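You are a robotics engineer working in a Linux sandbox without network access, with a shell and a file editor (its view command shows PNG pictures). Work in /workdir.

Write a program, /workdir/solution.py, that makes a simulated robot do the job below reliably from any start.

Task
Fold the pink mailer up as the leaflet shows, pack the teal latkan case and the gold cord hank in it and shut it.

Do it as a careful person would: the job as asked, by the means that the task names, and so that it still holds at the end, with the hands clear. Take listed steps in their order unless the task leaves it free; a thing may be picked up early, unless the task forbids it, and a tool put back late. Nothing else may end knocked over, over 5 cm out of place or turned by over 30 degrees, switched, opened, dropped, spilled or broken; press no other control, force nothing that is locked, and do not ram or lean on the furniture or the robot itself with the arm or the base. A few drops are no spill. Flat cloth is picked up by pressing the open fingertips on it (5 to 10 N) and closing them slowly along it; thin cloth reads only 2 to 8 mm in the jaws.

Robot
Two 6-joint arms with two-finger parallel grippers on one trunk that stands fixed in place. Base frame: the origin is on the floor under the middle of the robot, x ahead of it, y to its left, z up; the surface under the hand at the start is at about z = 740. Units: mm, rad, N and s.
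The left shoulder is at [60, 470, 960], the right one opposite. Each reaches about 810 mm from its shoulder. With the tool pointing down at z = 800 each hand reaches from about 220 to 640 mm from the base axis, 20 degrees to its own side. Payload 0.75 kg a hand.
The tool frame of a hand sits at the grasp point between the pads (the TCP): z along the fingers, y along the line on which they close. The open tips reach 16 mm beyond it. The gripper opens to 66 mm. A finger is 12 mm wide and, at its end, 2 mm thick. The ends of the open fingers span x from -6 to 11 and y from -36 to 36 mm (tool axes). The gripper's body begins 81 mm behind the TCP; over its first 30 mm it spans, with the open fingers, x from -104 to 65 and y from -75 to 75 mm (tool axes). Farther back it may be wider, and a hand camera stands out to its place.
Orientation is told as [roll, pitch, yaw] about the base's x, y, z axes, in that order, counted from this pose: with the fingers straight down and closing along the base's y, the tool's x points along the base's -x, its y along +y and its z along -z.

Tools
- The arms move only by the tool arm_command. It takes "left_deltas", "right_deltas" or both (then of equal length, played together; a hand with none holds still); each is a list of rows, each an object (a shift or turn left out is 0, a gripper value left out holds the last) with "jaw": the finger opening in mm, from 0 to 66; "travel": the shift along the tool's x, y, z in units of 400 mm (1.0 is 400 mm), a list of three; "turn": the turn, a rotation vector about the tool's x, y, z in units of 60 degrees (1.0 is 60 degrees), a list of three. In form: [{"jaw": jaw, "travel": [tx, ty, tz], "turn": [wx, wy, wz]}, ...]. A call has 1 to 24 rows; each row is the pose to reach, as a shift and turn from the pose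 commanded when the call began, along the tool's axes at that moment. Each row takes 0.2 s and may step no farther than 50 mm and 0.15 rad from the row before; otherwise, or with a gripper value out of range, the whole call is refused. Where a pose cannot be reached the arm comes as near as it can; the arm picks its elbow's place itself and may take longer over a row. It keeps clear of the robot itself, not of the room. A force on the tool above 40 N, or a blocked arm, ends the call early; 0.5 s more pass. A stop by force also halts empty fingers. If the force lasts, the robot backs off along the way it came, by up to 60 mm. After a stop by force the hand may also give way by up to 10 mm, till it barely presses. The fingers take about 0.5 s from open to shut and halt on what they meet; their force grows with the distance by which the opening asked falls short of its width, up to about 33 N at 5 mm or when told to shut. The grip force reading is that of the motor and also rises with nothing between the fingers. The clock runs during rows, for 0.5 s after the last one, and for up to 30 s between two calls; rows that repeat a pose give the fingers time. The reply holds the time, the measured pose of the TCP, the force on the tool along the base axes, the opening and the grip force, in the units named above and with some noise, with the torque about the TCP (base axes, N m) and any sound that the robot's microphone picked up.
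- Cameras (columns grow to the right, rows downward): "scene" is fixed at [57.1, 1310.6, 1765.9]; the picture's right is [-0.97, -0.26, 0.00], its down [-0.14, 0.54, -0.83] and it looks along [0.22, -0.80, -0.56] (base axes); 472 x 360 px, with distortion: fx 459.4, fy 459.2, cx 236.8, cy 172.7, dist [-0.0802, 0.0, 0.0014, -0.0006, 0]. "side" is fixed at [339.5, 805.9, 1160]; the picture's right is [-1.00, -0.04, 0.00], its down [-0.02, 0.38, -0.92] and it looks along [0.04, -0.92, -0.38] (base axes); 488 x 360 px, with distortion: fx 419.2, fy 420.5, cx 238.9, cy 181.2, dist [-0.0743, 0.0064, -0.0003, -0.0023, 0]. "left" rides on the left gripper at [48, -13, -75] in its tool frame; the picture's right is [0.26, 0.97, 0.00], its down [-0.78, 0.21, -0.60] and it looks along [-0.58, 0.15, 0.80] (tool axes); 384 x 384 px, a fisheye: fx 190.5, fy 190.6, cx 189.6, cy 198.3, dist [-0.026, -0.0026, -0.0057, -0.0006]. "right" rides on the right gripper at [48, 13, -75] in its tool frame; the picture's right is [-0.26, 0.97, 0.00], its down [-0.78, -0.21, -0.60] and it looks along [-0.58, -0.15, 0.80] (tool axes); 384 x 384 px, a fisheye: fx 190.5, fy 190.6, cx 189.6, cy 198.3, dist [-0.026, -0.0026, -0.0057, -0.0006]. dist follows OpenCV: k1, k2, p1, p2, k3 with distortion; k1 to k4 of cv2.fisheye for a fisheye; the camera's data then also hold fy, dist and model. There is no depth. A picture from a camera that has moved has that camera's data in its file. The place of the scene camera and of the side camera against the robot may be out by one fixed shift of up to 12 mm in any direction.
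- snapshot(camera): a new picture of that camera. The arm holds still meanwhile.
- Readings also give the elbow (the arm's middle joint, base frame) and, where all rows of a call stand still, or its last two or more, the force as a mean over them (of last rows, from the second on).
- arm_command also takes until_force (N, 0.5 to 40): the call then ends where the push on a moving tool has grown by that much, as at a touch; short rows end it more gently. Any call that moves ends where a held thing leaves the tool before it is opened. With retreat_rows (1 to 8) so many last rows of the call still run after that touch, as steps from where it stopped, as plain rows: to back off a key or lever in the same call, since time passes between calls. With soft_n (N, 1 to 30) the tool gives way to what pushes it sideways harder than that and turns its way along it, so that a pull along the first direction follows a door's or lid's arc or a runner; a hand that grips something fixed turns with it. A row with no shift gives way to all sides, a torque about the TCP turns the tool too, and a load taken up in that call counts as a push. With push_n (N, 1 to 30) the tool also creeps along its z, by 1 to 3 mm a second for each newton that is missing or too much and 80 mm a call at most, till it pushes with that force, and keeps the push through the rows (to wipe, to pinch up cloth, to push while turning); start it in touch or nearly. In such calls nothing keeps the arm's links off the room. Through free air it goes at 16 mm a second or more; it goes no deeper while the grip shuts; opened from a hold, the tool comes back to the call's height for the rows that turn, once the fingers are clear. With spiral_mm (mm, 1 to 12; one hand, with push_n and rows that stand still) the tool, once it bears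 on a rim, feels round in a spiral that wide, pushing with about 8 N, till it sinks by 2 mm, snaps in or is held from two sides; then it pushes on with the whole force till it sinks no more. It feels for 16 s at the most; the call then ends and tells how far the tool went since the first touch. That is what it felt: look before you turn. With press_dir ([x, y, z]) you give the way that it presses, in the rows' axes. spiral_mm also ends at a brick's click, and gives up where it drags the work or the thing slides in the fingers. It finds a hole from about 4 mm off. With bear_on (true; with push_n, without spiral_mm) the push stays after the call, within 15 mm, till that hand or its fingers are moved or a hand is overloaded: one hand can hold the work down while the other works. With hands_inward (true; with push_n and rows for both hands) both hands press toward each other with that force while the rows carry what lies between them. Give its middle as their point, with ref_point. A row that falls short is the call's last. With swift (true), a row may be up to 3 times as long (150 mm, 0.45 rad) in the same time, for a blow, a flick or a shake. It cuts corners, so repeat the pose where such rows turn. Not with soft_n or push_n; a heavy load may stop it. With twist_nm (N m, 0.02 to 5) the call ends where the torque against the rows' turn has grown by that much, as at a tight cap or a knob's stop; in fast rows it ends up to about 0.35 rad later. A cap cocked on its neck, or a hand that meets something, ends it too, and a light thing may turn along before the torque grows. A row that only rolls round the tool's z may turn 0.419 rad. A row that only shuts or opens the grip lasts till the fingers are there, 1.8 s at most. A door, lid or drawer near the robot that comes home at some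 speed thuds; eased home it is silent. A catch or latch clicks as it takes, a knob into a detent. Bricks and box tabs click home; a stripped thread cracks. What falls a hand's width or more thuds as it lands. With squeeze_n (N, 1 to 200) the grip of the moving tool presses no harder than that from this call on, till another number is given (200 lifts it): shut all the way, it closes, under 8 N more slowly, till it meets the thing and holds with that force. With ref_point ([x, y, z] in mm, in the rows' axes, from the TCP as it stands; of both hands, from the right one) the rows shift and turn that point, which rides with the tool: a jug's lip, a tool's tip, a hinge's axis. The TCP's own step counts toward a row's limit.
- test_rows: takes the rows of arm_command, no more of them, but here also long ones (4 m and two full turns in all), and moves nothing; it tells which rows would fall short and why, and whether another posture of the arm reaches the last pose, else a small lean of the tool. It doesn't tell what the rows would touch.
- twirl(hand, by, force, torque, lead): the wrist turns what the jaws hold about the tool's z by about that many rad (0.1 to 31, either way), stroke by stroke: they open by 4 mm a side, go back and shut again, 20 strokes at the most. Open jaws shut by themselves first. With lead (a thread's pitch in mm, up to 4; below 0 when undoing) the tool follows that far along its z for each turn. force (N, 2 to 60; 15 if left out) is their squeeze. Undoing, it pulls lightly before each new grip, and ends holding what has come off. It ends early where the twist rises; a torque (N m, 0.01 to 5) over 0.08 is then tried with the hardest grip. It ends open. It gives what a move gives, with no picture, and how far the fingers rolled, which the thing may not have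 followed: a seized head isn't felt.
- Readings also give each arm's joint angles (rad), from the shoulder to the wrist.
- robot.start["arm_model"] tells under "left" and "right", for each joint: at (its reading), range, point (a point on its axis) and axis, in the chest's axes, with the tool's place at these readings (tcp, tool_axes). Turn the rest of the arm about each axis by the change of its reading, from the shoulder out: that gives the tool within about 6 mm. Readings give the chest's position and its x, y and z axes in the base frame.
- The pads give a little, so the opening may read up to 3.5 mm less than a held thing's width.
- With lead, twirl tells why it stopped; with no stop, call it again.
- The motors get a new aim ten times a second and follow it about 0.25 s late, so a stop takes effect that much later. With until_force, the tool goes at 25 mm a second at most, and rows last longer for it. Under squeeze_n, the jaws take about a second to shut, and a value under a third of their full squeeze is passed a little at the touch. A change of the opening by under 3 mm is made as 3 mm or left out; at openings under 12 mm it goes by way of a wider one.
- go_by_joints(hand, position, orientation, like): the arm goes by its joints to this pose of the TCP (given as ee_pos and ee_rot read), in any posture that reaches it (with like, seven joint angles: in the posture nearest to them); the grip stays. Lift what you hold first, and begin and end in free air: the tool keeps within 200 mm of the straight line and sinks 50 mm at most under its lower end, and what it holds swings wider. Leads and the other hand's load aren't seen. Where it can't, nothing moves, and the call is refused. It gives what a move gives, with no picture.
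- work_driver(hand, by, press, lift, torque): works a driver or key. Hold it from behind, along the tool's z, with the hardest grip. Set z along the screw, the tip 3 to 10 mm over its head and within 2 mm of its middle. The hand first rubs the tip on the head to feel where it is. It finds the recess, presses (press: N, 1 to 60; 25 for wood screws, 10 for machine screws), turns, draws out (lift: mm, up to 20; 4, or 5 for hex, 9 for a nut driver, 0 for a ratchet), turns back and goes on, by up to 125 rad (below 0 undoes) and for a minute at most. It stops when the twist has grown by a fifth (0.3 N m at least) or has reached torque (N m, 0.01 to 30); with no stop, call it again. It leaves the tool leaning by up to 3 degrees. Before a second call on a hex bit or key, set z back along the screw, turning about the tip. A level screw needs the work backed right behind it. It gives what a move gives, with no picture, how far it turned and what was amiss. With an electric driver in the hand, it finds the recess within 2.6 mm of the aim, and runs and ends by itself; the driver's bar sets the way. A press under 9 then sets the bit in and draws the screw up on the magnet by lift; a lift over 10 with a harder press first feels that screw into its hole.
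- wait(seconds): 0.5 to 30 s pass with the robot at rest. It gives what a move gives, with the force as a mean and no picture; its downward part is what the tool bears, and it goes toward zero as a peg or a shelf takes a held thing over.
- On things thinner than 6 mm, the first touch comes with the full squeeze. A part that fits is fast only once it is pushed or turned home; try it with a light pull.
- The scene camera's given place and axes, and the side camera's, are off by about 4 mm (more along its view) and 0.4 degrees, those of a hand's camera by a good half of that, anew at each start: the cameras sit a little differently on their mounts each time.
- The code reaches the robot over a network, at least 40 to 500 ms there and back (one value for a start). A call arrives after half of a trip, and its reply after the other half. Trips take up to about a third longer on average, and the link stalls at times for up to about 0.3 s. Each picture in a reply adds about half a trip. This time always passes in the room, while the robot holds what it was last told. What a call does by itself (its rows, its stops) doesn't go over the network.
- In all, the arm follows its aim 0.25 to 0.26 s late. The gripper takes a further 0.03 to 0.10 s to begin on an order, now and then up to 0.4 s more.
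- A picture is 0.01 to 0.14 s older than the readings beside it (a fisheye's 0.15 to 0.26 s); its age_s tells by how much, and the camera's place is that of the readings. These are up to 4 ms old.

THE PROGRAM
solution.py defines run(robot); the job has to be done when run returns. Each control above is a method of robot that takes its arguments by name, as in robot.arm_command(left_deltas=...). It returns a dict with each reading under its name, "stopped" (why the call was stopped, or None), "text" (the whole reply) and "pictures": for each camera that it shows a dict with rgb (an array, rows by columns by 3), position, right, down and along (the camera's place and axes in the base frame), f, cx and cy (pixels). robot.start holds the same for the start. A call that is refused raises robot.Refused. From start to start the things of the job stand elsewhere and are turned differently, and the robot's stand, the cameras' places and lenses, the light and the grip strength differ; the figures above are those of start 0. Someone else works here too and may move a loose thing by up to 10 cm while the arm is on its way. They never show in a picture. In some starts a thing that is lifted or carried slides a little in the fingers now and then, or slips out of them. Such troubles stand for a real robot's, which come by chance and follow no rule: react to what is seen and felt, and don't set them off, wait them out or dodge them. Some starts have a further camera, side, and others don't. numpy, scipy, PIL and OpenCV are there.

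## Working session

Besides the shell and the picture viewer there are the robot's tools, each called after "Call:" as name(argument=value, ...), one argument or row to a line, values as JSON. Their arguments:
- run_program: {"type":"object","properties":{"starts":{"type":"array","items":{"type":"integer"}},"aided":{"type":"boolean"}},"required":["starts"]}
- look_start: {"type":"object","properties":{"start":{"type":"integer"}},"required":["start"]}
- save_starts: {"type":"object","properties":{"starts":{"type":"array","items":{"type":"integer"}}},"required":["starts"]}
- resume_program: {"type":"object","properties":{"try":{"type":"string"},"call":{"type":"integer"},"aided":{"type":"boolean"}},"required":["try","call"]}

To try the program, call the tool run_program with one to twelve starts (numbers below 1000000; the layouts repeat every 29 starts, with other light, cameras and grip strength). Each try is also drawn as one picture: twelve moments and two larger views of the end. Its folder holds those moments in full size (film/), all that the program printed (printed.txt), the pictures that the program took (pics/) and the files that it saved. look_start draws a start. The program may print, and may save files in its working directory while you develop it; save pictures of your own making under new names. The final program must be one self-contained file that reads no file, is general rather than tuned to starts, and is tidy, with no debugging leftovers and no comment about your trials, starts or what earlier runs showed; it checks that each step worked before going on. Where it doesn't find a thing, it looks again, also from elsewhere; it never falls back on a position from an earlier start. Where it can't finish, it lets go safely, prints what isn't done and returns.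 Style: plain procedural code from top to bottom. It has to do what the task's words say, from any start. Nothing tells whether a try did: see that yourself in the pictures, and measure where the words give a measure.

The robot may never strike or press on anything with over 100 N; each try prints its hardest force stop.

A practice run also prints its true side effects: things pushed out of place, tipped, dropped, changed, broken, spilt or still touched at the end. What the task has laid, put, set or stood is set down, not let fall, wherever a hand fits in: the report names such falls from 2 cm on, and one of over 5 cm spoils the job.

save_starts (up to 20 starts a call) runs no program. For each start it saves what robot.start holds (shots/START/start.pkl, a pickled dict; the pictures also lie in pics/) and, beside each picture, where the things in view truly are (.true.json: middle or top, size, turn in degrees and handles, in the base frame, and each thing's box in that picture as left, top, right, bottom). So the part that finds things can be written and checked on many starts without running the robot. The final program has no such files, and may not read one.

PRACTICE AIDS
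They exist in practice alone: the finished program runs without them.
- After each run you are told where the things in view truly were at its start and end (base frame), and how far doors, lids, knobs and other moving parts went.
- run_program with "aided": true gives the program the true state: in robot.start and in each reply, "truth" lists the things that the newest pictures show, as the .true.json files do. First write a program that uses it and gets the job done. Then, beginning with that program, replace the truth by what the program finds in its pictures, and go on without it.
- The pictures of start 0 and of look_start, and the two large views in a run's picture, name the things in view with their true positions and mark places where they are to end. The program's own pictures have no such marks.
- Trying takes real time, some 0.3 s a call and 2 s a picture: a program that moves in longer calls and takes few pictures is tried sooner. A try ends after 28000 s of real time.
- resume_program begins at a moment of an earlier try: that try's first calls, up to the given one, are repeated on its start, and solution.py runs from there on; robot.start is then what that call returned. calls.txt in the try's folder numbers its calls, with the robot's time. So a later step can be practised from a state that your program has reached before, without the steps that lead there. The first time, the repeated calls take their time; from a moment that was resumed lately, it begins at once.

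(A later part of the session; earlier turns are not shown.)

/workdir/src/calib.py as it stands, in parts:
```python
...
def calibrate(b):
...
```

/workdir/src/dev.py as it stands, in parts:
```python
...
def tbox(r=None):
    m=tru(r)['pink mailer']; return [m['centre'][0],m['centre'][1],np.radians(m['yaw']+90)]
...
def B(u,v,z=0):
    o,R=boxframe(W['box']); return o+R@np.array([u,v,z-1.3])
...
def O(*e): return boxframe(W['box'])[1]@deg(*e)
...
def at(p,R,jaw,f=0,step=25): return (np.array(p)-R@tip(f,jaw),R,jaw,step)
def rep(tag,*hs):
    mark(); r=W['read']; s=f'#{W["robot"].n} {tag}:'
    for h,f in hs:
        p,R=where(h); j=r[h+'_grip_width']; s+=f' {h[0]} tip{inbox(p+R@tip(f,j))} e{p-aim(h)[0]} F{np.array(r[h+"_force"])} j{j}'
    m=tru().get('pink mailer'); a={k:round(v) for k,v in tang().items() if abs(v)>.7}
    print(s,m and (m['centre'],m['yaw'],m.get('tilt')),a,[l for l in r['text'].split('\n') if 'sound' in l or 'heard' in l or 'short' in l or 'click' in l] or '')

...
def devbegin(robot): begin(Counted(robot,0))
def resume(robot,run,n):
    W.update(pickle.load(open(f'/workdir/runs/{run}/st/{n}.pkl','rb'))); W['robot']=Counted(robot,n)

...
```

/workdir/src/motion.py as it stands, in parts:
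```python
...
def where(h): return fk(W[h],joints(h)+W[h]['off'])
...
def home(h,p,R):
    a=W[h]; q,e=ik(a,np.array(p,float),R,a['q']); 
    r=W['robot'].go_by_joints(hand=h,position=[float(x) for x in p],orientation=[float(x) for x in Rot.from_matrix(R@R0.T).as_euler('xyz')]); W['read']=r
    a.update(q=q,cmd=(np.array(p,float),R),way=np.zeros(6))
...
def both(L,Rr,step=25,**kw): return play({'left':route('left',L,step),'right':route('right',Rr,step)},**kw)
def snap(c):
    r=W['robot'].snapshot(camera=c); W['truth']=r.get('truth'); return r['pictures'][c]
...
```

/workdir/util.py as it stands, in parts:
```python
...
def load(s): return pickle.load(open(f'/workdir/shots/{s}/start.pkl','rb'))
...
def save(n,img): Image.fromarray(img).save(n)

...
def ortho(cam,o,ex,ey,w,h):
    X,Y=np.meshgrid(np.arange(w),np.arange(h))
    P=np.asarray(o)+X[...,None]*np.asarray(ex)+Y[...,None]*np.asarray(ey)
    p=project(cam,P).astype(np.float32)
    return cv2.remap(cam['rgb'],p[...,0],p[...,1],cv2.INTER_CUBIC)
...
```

Call:
resume_program(
  try="009_start18",
  call=14,
  aided=true,
)

```text
start 18: the program ran to its end; ended at 168 s after 30 calls; force stops 0; side effects: order box back is still touched; picture: runs/010_start18/film.png
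truly, at the start (base frame, mm): pink mailer middle [314.0, 49.0, 741.0], turned -91.0 degrees; teal latkan case middle [396.0, 345.0, 749.0], turned 25.0 degrees; pink mailer inside top [318.0, 49.0, 743.0], turned -91.0 degrees; gold cord hank middle [410.0, -287.0, 748.0], turned -156.0 degrees; pink mailer left back ear middle [404.0, 162.0, 741.0], turned to 0.0 degrees (shut 90.0, open 0.0); pink mailer left outer wall middle [317.0, 174.0, 741.0], turned to -0.0 degrees (shut 90.0, open 0.0); pink mailer left wall top middle [318.0, 209.0, 741.0], turned to 0.0 degrees (shut 90.0, open 0.0); pink mailer left inner wall middle [319.0, 243.0, 741.0], turned to 0.0 degrees (shut 90.0, open 0.0); pink mailer left lid wing middle [492.0, 150.0, 741.0], turned to 0.0 degrees (shut 90.0, open 0.0); pink mailer back wall middle [402.0, 47.0, 741.0], turned to -0.0 degrees (shut 90.0, open 0.0); pink mailer left front ear middle [231.0, 166.0, 741.0], turned to -0.0 degrees (shut 90.0, open 0.0); pink mailer lid middle [489.0, 45.0, 741.0], turned to -0.0 degrees (shut 90.0, open 0.0); pink mailer right outer wall middle [311.0, -76.0, 741.0], turned to -0.0 degrees (shut 90.0, open 0.0); pink mailer right wall top middle [310.0, -111.0, 741.0], turned to 0.0 degrees (shut 90.0, open 0.0); pink mailer right front ear middle [225.0, -64.0, 741.0], turned to -0.0 degrees (shut 90.0, open 0.0); pink mailer right inner wall middle [309.0, -145.0, 741.0], turned to 0.0 degrees (shut 90.0, open 0.0)
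truly, at the end (base frame, mm): pink mailer middle [326.0, 49.0, 742.0], turned -90.0 degrees; teal latkan case middle [396.0, 345.0, 749.0], turned 25.0 degrees; pink mailer inside top [330.0, 49.0, 743.0], turned -90.0 degrees; gold cord hank middle [410.0, -287.0, 748.0], turned -156.0 degrees; pink mailer left back ear middle [412.0, 164.0, 742.0], turned to 0.1 degrees (shut 90.0, open 0.0); pink mailer right back ear middle [412.0, -35.0, 766.0], turned to 103.7 degrees (shut 90.0, open 0.0); pink mailer right outer wall middle [325.0, -76.0, 742.0], turned to -0.0 degrees (shut 90.0, open 0.0); pink mailer right wall top middle [325.0, -111.0, 742.0], turned to 0.0 degrees (shut 90.0, open 0.0); pink mailer back wall middle [414.0, 49.0, 741.0], turned to -0.0 degrees (shut 90.0, open 0.0); pink mailer right inner wall middle [325.0, -145.0, 742.0], turned to 0.0 degrees (shut 90.0, open 0.0); pink mailer left lid wing middle [500.0, 154.0, 742.0], turned to 0.1 degrees (shut 90.0, open 0.0); pink mailer left outer wall middle [326.0, 174.0, 742.0], turned to 0.0 degrees (shut 90.0, open 0.0); pink mailer right lid wing middle [500.0, -56.0, 742.0], turned to 0.1 degrees (shut 90.0, open 0.0); pink mailer lid middle [500.0, 49.0, 742.0], turned to 0.0 degrees (shut 90.0, open 0.0); pink mailer left wall top middle [326.0, 209.0, 742.0], turned to -0.0 degrees (shut 90.0, open 0.0); pink mailer left inner wall middle [326.0, 243.0, 742.0], turned to -0.0 degrees (shut 90.0, open 0.0)
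truly, parts that move: pink mailer left back ear turns from 90 (shut) to 0 (open) degrees: 0 at the start, 0 to 0.1 on the way, 0.1 at the end; pink mailer left outer wall turns from 90 (shut) to 0 (open) degrees: -0 at the start, -0 to -0 on the way, 0 at the end; pink mailer left wall top turns from 90 (shut) to 0 (open) degrees: 0 at the start, 0 to 0 on the way, -0 at the end; pink mailer left inner wall turns from 90 (shut) to 0 (open) degrees: 0 at the start, 0 to 0 on the way, -0 at the end; pink mailer left lid wing turns from 90 (shut) to 0 (open) degrees: 0 at the start, 0 to 0.1 on the way, 0.1 at the end; pink mailer back wall turns from 90 (shut) to 0 (open) degrees: -0 at the start, -0 to -0 on the way, -0 at the end; pink mailer left front ear turns from 90 (shut) to 0 (open) degrees: -0 at the start, -0 to -0 on the way, -0 at the end; pink mailer lid turns from 90 (shut) to 0 (open) degrees: -0 at the start, -0 to -0 on the way, 0 at the end
#17 push: r tip[  84.2 -142.1   -0.5] e[ 2.6 -8.6 -1.3] F[ -9.  -16.1   9.6] j66.0 ([317.0, 47.0, 742.0], -91.0, 0) {} 
#18 10: r tip[  82.1 -141.7    0.3] e[  0.5  -7.7 -10.3] F[ 2.3 -3.9 -3.3] j66.0 ([317.0, 48.0, 742.0], -92.0, 0) {'bearR': 1} 
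#19 30: r tip[  84.2 -139.7   12.9] e[  2.5 -10.9 -12.1] F[ -2.1 -10.   -1.3] j66.0 ([318.0, 48.0, 742.0], -92.0, 0) {'bearR': 14} 
#20 50: r tip[  86.2 -134.6   24.6] e[  4.7 -15.5 -12.3] F[ -5.6 -14.6   3.9] j66.0 ([320.0, 48.0, 742.0], -91.0, 0) {'bearR': 29} 
#22 free: ([320.0, 48.0, 742.0], -91.0, 0) {'bearR': 10} 
#24 90: r tip[ 81.7 -89.9  40.9] e[-0.2  0.2 -1.1] F[-3.5 -5.4  1.9] j0.0 ([324.0, 51.0, 742.0], -91.0, 0) {'bearR': 88} 
#25 free: ([324.0, 50.0, 742.0], -91.0, 0) {'bearR': 26} 
#27 120: r tip[ 81.9 -70.8  34.6] e[-0.1 -0.7 -2. ] F[-4.  -4.3  1.9] j0.0 ([326.0, 51.0, 742.0], -90.0, 0) {'bearR': 116} 
#28 free: ([326.0, 51.0, 742.0], -90.0, 0) {'bearR': 60} 
#30 150: r tip[ 81.2 -54.6  21. ] e[-0.8  0.9 -1. ] F[-3.2 -4.4  1.4] j0.0 ([326.0, 50.0, 742.0], -90.0, 0) {'bearR': 149} 
#32 free: ([326.0, 50.0, 742.0], -90.0, 0) {'bearR': 78} 
#34 170: r tip[ 82.  -50.    7.6] e[-0.   0.7 -1.4] F[-4.  -5.3  3.9] j0.0 ([325.0, 50.0, 742.0], -90.0, 0) {'bearR': 172} 
#37 free: ([325.0, 50.0, 742.0], -90.0, 0) {'bearR': 95} 
#40 held: r tip[ 82.8 -47.1   8.1] e[ 0.7  3.5 -0.9] F[-2.  -3.9  4.4] j0.0 ([325.0, 50.0, 742.0], -90.0, 0) {'bearR': 172} 
#42 free: ([325.0, 49.0, 742.0], -90.0, 0) {'bearR': 104} 
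#43 free30: ([326.0, 49.0, 742.0], -90.0, 0) {'bearR': 104}
```

```bash
cd /workdir
cat > solution.py <<'E'
import sys; sys.path.insert(0,'/workdir/src')
from dev import *
def run(robot):
    resume(robot,'010_start18',43); W['box'][0]+=12
    R=O(0,0,0)
    go('right',at(B(82,-130,90),R,0),at(B(82,-50,90),R,0),at(B(82,-50,35),R,0),at(B(82,-90,35),R,0,0,8)); rep('a')
    for v,z in ((-110,28),(-125,15),(-130,5)):
        go('right',at(B(82,v,z),R,0,0,8)); rep((v,z)); go('right',at(B(82,-60,45),R,0)); rep('free'); go('right',at(B(82,-90,35),R,0))
    both([at(B(88,75,30),O(-20,0,0),0),at(B(160,75,30),O(-20,-10,0),0),at(B(160,75,0),O(-20,-10,0),0,0,8)],[at(B(82,-90,70),R,0),at(B(82,-160,70),O(25,0,0),66),at(B(82,-160,1),O(25,0,0),66,-1),at(B(82,-125,3),O(25,0,0),66,-1,8),at(B(82,-110,12),O(25,0,0),66,-1,8)]); rep('under')
    go('right',*[at(B(82,-110,18),O(25,0,0),j,-1,8) for j in (60,50,40,30,20,10,0,0,0)]); rep('grip',('right',-1))
    for z in (35,55,75):
        go('right',at(B(90,-110,z),O(25,0,0),0,-1,8)); rep(z,('right',-1))
    snap('side')
    go('left',at(B(160,75,120),O(-20,-10,0),0)); rep('left off'); snap('side')
E
python3 - <<'E'
s=open('/workdir/src/dev.py').read()
print(s.count('mark'))
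E
```

```text
2
```

Call:
resume_program(
  try="010_start18",
  call=43,
  aided=true,
)

```text
start 18: the program ran to its end; ended at 202 s after 18 calls; force stops 0; side effects: order box right back ear is still touched; picture: runs/011_start18/film.png
truly, at the start (base frame, mm): pink mailer middle [314.0, 49.0, 741.0], turned -91.0 degrees; teal latkan case middle [396.0, 345.0, 749.0], turned 25.0 degrees; pink mailer inside top [318.0, 49.0, 743.0], turned -91.0 degrees; gold cord hank middle [410.0, -287.0, 748.0], turned -156.0 degrees; pink mailer left back ear middle [404.0, 162.0, 741.0], turned to 0.0 degrees (shut 90.0, open 0.0); pink mailer left outer wall middle [317.0, 174.0, 741.0], turned to -0.0 degrees (shut 90.0, open 0.0); pink mailer left wall top middle [318.0, 209.0, 741.0], turned to 0.0 degrees (shut 90.0, open 0.0); pink mailer left inner wall middle [319.0, 243.0, 741.0], turned to 0.0 degrees (shut 90.0, open 0.0); pink mailer left lid wing middle [492.0, 150.0, 741.0], turned to 0.0 degrees (shut 90.0, open 0.0); pink mailer back wall middle [402.0, 47.0, 741.0], turned to -0.0 degrees (shut 90.0, open 0.0); pink mailer left front ear middle [231.0, 166.0, 741.0], turned to -0.0 degrees (shut 90.0, open 0.0); pink mailer lid middle [489.0, 45.0, 741.0], turned to -0.0 degrees (shut 90.0, open 0.0); pink mailer right outer wall middle [311.0, -76.0, 741.0], turned to -0.0 degrees (shut 90.0, open 0.0); pink mailer right wall top middle [310.0, -111.0, 741.0], turned to 0.0 degrees (shut 90.0, open 0.0); pink mailer right front ear middle [225.0, -64.0, 741.0], turned to -0.0 degrees (shut 90.0, open 0.0); pink mailer right inner wall middle [309.0, -145.0, 741.0], turned to 0.0 degrees (shut 90.0, open 0.0)
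truly, at the end (base frame, mm): pink mailer middle [335.0, 30.0, 777.0], turned -90.0 degrees; teal latkan case middle [396.0, 345.0, 749.0], turned 25.0 degrees; pink mailer inside top [339.0, 30.0, 778.0], turned -90.0 degrees; gold cord hank middle [410.0, -287.0, 748.0], turned -156.0 degrees; pink mailer right back ear middle [423.0, -69.0, 814.0], turned to 54.0 degrees (shut 90.0, open 0.0); pink mailer right outer wall middle [336.0, -93.0, 802.0], turned to -0.0 degrees (shut 90.0, open 0.0); pink mailer right wall top middle [336.0, -127.0, 809.0], turned to 0.0 degrees (shut 90.0, open 0.0); pink mailer right lid wing middle [510.0, -74.0, 790.0], turned to 0.1 degrees (shut 90.0, open 0.0); pink mailer back wall middle [423.0, 30.0, 773.0], turned to -0.1 degrees (shut 90.0, open 0.0); pink mailer right inner wall middle [336.0, -160.0, 816.0], turned to -0.0 degrees (shut 90.0, open 0.0); pink mailer left lid wing middle [508.0, 133.0, 749.0], turned to 1.4 degrees (shut 90.0, open 0.0); pink mailer left back ear middle [420.0, 142.0, 751.0], turned to 0.9 degrees (shut 90.0, open 0.0); pink mailer lid middle [509.0, 30.0, 769.0], turned to 0.1 degrees (shut 90.0, open 0.0); pink mailer right front ear middle [249.0, -83.0, 804.0], turned to 0.0 degrees (shut 90.0, open 0.0); pink mailer tuck flap middle [592.0, 29.0, 765.0], turned to 0.0 degrees (shut 90.0, open 0.0); pink mailer left outer wall middle [334.0, 153.0, 754.0], turned to 2.7 degrees (shut 90.0, open 0.0)
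truly, parts that move: pink mailer left back ear turns from 90 (shut) to 0 (open) degrees: 0 at the start, 0 to 13.1 on the way, 0.9 at the end; pink mailer left outer wall turns from 90 (shut) to 0 (open) degrees: -0 at the start, -0 to 12.4 on the way, 2.7 at the end; pink mailer left wall top turns from 90 (shut) to 0 (open) degrees: 0 at the start, 0 to 1.1 on the way, 1.1 at the end; pink mailer left inner wall turns from 90 (shut) to 0 (open) degrees: 0 at the start, 0 to 0 on the way, -0 at the end; pink mailer left lid wing turns from 90 (shut) to 0 (open) degrees: 0 at the start, 0 to 14 on the way, 1.4 at the end; pink mailer back wall turns from 90 (shut) to 0 (open) degrees: -0 at the start, -0.1 to 0.3 on the way, -0.1 at the end; pink mailer left front ear turns from 90 (shut) to 0 (open) degrees: -0 at the start, -0 to -0 on the way, -0 at the end; pink mailer lid turns from 90 (shut) to 0 (open) degrees: -0 at the start, -0 to 1.2 on the way, 0.1 at the end
#44 a: ([326.0, 49.0, 742.0], -90.0, 0) {'bearR': 68} 
#45 (-110, 28): ([326.0, 49.0, 742.0], -90.0, 0) {'bearR': 33} 
#46 free: ([326.0, 49.0, 742.0], -90.0, 0) {'bearR': 64} 
#48 (-125, 15): ([326.0, 49.0, 742.0], -90.0, 0) {'bearR': 8} 
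#49 free: ([326.0, 49.0, 742.0], -90.0, 0) {'bearR': 39} 
#51 (-130, 5): ([326.0, 49.0, 742.0], -90.0, 0) {} 
#52 free: ([326.0, 49.0, 742.0], -90.0, 0) {'bearR': 30} 
#54 under: ([327.0, 49.0, 742.0], -90.0, 0) {'bearR': 44} 
#55 grip: r tip[  81.2 -106.6   19.9] e[-0.9  4.2  2.4] F[ 5.3  8.1 -0.7] j2.1 ([326.0, 39.0, 742.0], -90.0, 0) {'bearR': 63} 
#56 35: r tip[  85.2 -109.7   28.9] e[-4.7  1.4 -5.6] F[-1.4  2.3 -3.6] j2.1 ([328.0, 34.0, 747.0], -89.0, 3) {'bearR': 62, 'wingL': 3, 'bearL': 3, 'outerL': 2} 
#57 55: r tip[  86.  -108.7   46.4] e[-3.8  2.4 -8.1] F[-0.4  5.2 -5.3] j2.1 ([329.0, 34.0, 757.0], -89.0, 8) {'bearR': 56, 'wingL': 8, 'bearL': 8, 'outerL': 8} 
#58 75: r tip[  86.5 -108.3   67.9] e[-3.4  2.7 -6.6] F[ 1.3  7.4 -6.6] j2.1 ([328.0, 33.0, 770.0], -88.0, 15) {'bearR': 49, 'wingL': 14, 'bearL': 13, 'lid': 1, 'outerL': 12, 'topL': 1} 
#60 left off: ([334.0, 30.0, 777.0], -90.0, 12) {'bearR': 54, 'wingL': 1, 'bearL': 1, 'outerL': 3}
```

```bash
cd /workdir
cat > solution.py <<'E'
import sys; sys.path.insert(0,'/workdir/src')
from dev import *
def run(robot):
    devbegin(robot); b=tbox(); log=[]
    for h in HANDS: home(h,[350,SIDE[h]*200,900],R0)
    calibrate(b); rep('cal')
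    for yaw,j in ((0,66),(90,66),(90,0),(-90,0)):
        go('left',([340,400,930],deg(0,0,yaw),j),([340,400,930],deg(0,0,yaw),j)); log.append((where('left'),snap('side')))
    pickle.dump(log,open('log.pkl','wb'))
    R=O(-10,0,0)
    both([([340,200,900],R0),at(B(82,150,25),R,66,1)],[at(B(88,-60,30),O(15,0,0),0)])
    both([at(B(82,150,0),R,66,1,8)],[at(B(88,-60,-4),O(15,0,0),0,0,8)])
    go('left',at(B(82,134,0),R,66,1,5)); rep('push',('left',1))
    def P(r,a,j=66): t=np.radians(a); return at(B(82,90+r*np.cos(t),r*np.sin(t)+2),R,j,1,6)
    go('left',*[P(46,b) for b in range(5,56,5)]); rep(50,('left',1))
    go('left',P(75,40)); rep('free')
    R=O(-20,0,0)
    for a,t in ((90,0),(90,0),(90,5),(90,25),(120,0),(120,25),(120,25)):
        go('left',P(65,5,10),P(40,5,10),*[P(40,b,0) for b in range(10,a+1,5)])
        if t: W['robot'].wait(seconds=t)
        rep((a,t))
        go('left',*[P(40,b,0) for b in range(a,9,-10)]); rep('free')
E
```

```text
(no output)
```

Call:
run_program(
  starts=[0],
  aided=true,
)

```text
start 0: the program ran to its end; ended at 215 s after 54 calls; force stops 0; side effects: order box back is still touched; picture: runs/012_start0/film.png
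truly, at the start (base frame, mm): pink mailer middle [335.0, -50.0, 741.0], turned -106.0 degrees; teal latkan case middle [398.0, 295.0, 749.0], turned -76.0 degrees; pink mailer inside top [339.0, -51.0, 743.0], turned -106.0 degrees; gold cord hank middle [413.0, -335.0, 748.0], turned -154.0 degrees; pink mailer right outer wall middle [300.0, -170.0, 741.0], turned to -0.0 degrees (shut 90.0, open 0.0); pink mailer right wall top middle [290.0, -203.0, 741.0], turned to 0.0 degrees (shut 90.0, open 0.0); pink mailer left front ear middle [285.0, 85.0, 741.0], turned to -0.0 degrees (shut 90.0, open 0.0); pink mailer right inner wall middle [281.0, -236.0, 741.0], turned to 0.0 degrees (shut 90.0, open 0.0); pink mailer right back ear middle [386.0, -185.0, 741.0], turned to 0.0 degrees (shut 90.0, open 0.0); pink mailer right front ear middle [220.0, -136.0, 741.0], turned to -0.0 degrees (shut 90.0, open 0.0); pink mailer left outer wall middle [371.0, 70.0, 741.0], turned to -0.0 degrees (shut 90.0, open 0.0); pink mailer front wall middle [251.0, -25.0, 741.0], turned to 0.0 degrees (shut 90.0, open 0.0); pink mailer left wall top middle [380.0, 103.0, 741.0], turned to 0.0 degrees (shut 90.0, open 0.0); pink mailer left inner wall middle [390.0, 136.0, 741.0], turned to 0.0 degrees (shut 90.0, open 0.0); pink mailer back wall middle [420.0, -75.0, 741.0], turned to -0.0 degrees (shut 90.0, open 0.0); pink mailer right lid wing middle [474.0, -200.0, 741.0], turned to 0.0 degrees (shut 90.0, open 0.0)
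truly, at the end (base frame, mm): pink mailer middle [344.0, -67.0, 741.0], turned -110.0 degrees; teal latkan case middle [398.0, 295.0, 749.0], turned -76.0 degrees; pink mailer inside top [348.0, -69.0, 743.0], turned -110.0 degrees; gold cord hank middle [413.0, -335.0, 748.0], turned -154.0 degrees; pink mailer back wall middle [426.0, -98.0, 741.0], turned to -0.0 degrees (shut 90.0, open 0.0); pink mailer left back ear middle [464.0, 9.0, 751.0], turned to 22.8 degrees (shut 90.0, open 0.0); pink mailer left wall top middle [399.0, 83.0, 742.0], turned to -0.0 degrees (shut 90.0, open 0.0); pink mailer right back ear middle [385.0, -205.0, 742.0], turned to 1.2 degrees (shut 90.0, open 0.0); pink mailer left outer wall middle [387.0, 50.0, 742.0], turned to 0.1 degrees (shut 90.0, open 0.0); pink mailer left inner wall middle [411.0, 115.0, 742.0], turned to -0.0 degrees (shut 90.0, open 0.0); pink mailer lid middle [507.0, -128.0, 741.0], turned to 0.0 degrees (shut 90.0, open 0.0); pink mailer right lid wing middle [471.0, -227.0, 742.0], turned to 1.3 degrees (shut 90.0, open 0.0); pink mailer right outer wall middle [300.0, -184.0, 741.0], turned to -0.0 degrees (shut 90.0, open 0.0); pink mailer left lid wing middle [544.0, -29.0, 742.0], turned to 0.1 degrees (shut 90.0, open 0.0); pink mailer right wall top middle [288.0, -217.0, 741.0], turned to 0.0 degrees (shut 90.0, open 0.0); pink mailer left front ear middle [303.0, 71.0, 742.0], turned to 0.0 degrees (shut 90.0, open 0.0)
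truly, parts that move: pink mailer right outer wall turns from 90 (shut) to 0 (open) degrees: -0 at the start, -0 to 0.9 on the way, -0 at the end; pink mailer right wall top turns from 90 (shut) to 0 (open) degrees: 0 at the start, 0 to 0 on the way, 0 at the end; pink mailer left front ear turns from 90 (shut) to 0 (open) degrees: -0 at the start, -0 to -0 on the way, 0 at the end; pink mailer right inner wall turns from 90 (shut) to 0 (open) degrees: 0 at the start, 0 to 0 on the way, 0 at the end; pink mailer right back ear turns from 90 (shut) to 0 (open) degrees: 0 at the start, 0 to 1.4 on the way, 1.2 at the end; pink mailer right front ear turns from 90 (shut) to 0 (open) degrees: -0 at the start, -0 to -0 on the way, -0 at the end; pink mailer left outer wall turns from 90 (shut) to 0 (open) degrees: -0 at the start, -0 to 0.1 on the way, 0.1 at the end; pink mailer front wall turns from 90 (shut) to 0 (open) degrees: 0 at the start, 0 to 0 on the way, 0 at the end
left mount [-2.1  3.2  1.7 -0.4  1.  -0.1]
right mount [ 0.   1.6 -0.1  0.9  0.2 -0.2]
bundle [-0.6  0.1  0.2 -0.   0.2 -0.2 -0.8 -0.4  0.2  5.1 -2.1 -3.3] [337.4 -45.2 -57.1 740.8   0.2  -0.4  -1.6  -1.2   0.7  -0.4] 0.3 1574
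#14 cal: ([335.0, -50.0, 741.0], -106.0, 0) {} 
#27 push: l tip[ 83.8 145.6  -2.4] e[ 5.4 10.1 -3.1] F[-6.  13.2  4.7] j65.9 ([341.0, -47.0, 742.0], -107.0, 0) {} 
#28 50: l tip[ 85.4 131.8  34.4] e[ 8.1 13.2 -6.1] F[-4.4 13.8  4.9] j65.9 ([342.0, -46.0, 742.0], -108.0, 0) {'bearL': 44} 
#29 free: ([342.0, -46.0, 742.0], -108.0, 0) {'bearL': 18} 
#31 (90, 0): ([345.0, -46.0, 742.0], -109.0, 0) {'bearL': 91} 
STOPPED stopped in row 17 (left hand): the held thing left the tool; the commanded pose is now the measured one
#32 free: ([345.0, -46.0, 742.0], -109.0, 0) {'bearL': 5} 
#34 (90, 0): ([349.0, -54.0, 743.0], -108.0, 1) {'bearL': 74, 'bearR': 1, 'wingR': 1} 
#35 free: ([353.0, -48.0, 742.0], -108.0, 0) {'bearL': 39, 'bearR': 1, 'wingR': 1} 
#38 (90, 5): ([349.0, -63.0, 743.0], -107.0, 1) {'bearL': 72, 'bearR': 1, 'outerR': 1, 'wingR': 1} 
#39 free: ([352.0, -51.0, 742.0], -109.0, 0) {'bearL': 31, 'bearR': 1, 'wingR': 1} 
#42 (90, 25): ([344.0, -67.0, 742.0], -110.0, 0) {'bearL': 23, 'bearR': 1, 'wingR': 1} 
#43 free: ([344.0, -67.0, 742.0], -110.0, 0) {'bearL': 23, 'bearR': 1, 'wingR': 1} 
#45 (120, 0): ([344.0, -67.0, 742.0], -110.0, 0) {'bearL': 23, 'bearR': 1, 'wingR': 1} 
#46 free: ([344.0, -67.0, 742.0], -110.0, 0) {'bearL': 23, 'bearR': 1, 'wingR': 1} 
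#49 (120, 25): ([344.0, -67.0, 741.0], -110.0, 0) {'bearL': 23, 'bearR': 1, 'wingR': 1} 
#50 free: ([344.0, -67.0, 741.0], -110.0, 0) {'bearL': 23, 'bearR': 1, 'wingR': 1} 
#53 (120, 25): ([344.0, -67.0, 741.0], -110.0, 0) {'bearL': 23, 'bearR': 1, 'wingR': 1} 
#54 free: ([344.0, -67.0, 741.0], -110.0, 0) {'bearL': 23, 'bearR': 1, 'wingR': 1}
```

```bash
cd /workdir
cat > an8.py <<'E'
import sys,pickle; sys.path.insert(0,'src')
from kin import *
from model import *
from util import *
log=pickle.load(open('runs/012_start0/log.pkl','rb')); ims=[]
for k,((p,R),cam) in enumerate(log):
    ax=R[:,0] if k==0 else R[:,1]
    im=ortho(cam,p-ax*130-R[:,2]*230,ax/1.8,R[:,2]/1.8,468,480); im=(255*(im/255.)**.5).astype(np.uint8)
    for g in range(-125,126,25): cv2.line(im,(int((g+130)*1.8),0),(int((g+130)*1.8),480),(255,0,0) if g==0 else (90,90,255),1)
    for g in range(-225,26,25): cv2.line(im,(0,int((g+230)*1.8)),(468,int((g+230)*1.8)),(255,0,0) if g==0 else (90,90,255),1)
    ims.append(im); print(R.T@(cam['position']-p))
save('v/m.png',np.hstack(ims))
E
python3 an8.py
```

```text
[   1.00364452  405.10629372 -232.62763659]
[-403.66628336   -8.43978651 -231.56654471]
[-403.73774474   -8.1744972  -231.03308442]
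[ 402.81975825    2.09147594 -229.7236107 ]
```

View /workdir/v/m.png

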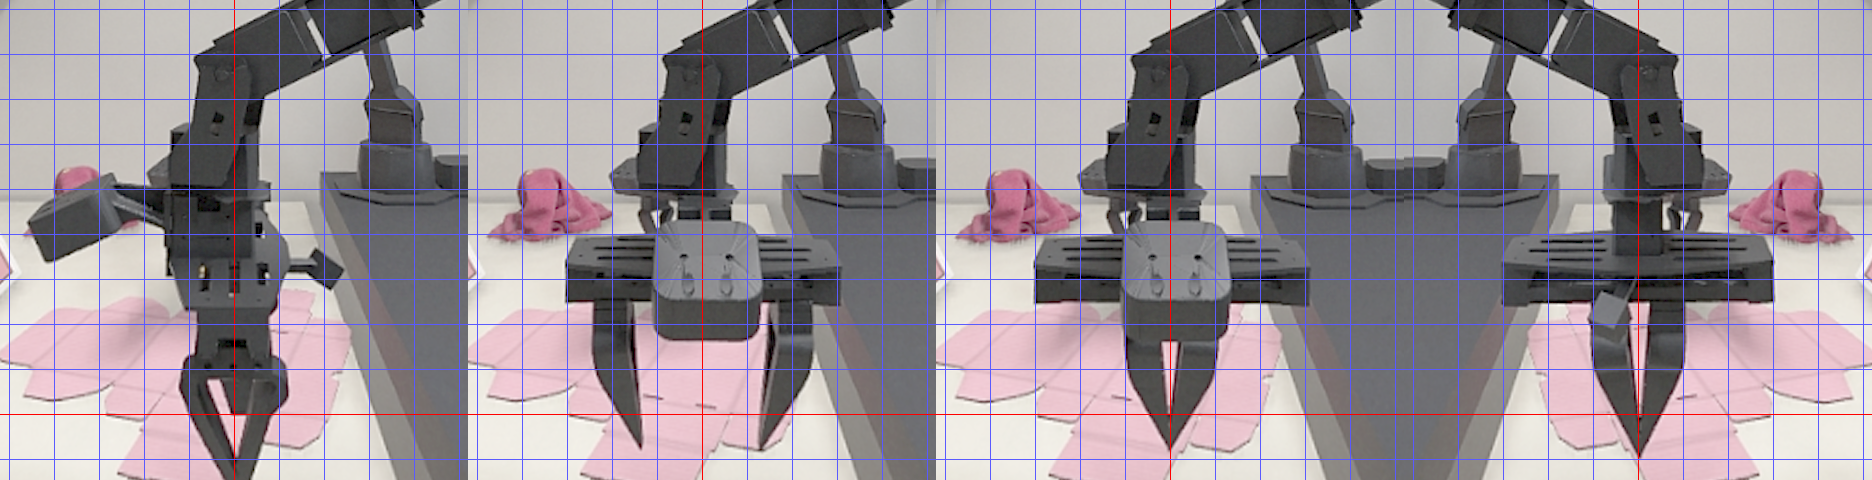

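```bash
cd /workdir && ls && ls src runs && wc -l src/*.py && cat solution.py
```

```text
an1.py
an2.py
an3.py
an4.py
an5.py
an6.py
an7.py
an8.py
cal18.pkl
parts.py
pics
runs
shots
show.py
solution.py
src
start0
util.py
v
runs:
003_start0
004_start18
005_start18
006_start18
007_start18
008_start18
009_start18
010_start18
011_start18
012_start0

src:
__pycache__
calib.py
dev.py
kin.py
model.py
motion.py
   61 src/calib.py
   42 src/dev.py
   26 src/kin.py
   74 src/model.py
   60 src/motion.py
  263 total
import sys; sys.path.insert(0,'/workdir/src')
from dev import *
def run(robot):
    devbegin(robot); b=tbox(); log=[]
    for h in HANDS: home(h,[350,SIDE[h]*200,900],R0)
    calibrate(b); rep('cal')
    for yaw,j in ((0,66),(90,66),(90,0),(-90,0)):
        go('left',([340,400,930],deg(0,0,yaw),j),([340,400,930],deg(0,0,yaw),j)); log.append((where('left'),snap('side')))
    pickle.dump(log,open('log.pkl','wb'))
    R=O(-10,0,0)
    both([([340,200,900],R0),at(B(82,150,25),R,66,1)],[at(B(88,-60,30),O(15,0,0),0)])
    both([at(B(82,150,0),R,66,1,8)],[at(B(88,-60,-4),O(15,0,0),0,0,8)])
    go('left',at(B(82,134,0),R,66,1,5)); rep('push',('left',1))
    def P(r,a,j=66): t=np.radians(a); return at(B(82,90+r*np.cos(t),r*np.sin(t)+2),R,j,1,6)
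    go('left',*[P(46,b) for b in range(5,56,5)]); rep(50,('left',1))
    go('left',P(75,40)); rep('free')
    R=O(-20,0,0)
    for a,t in ((90,0),(90,0),(90,5),(90,25),(120,0),(120,25),(120,25)):
        go('left',P(65,5,10),P(40,5,10),*[P(40,b,0) for b in range(10,a+1,5)])
        if t: W['robot'].wait(seconds=t)
        rep((a,t))
        go('left',*[P(40,b,0) for b in range(a,9,-10)]); rep('free')
```

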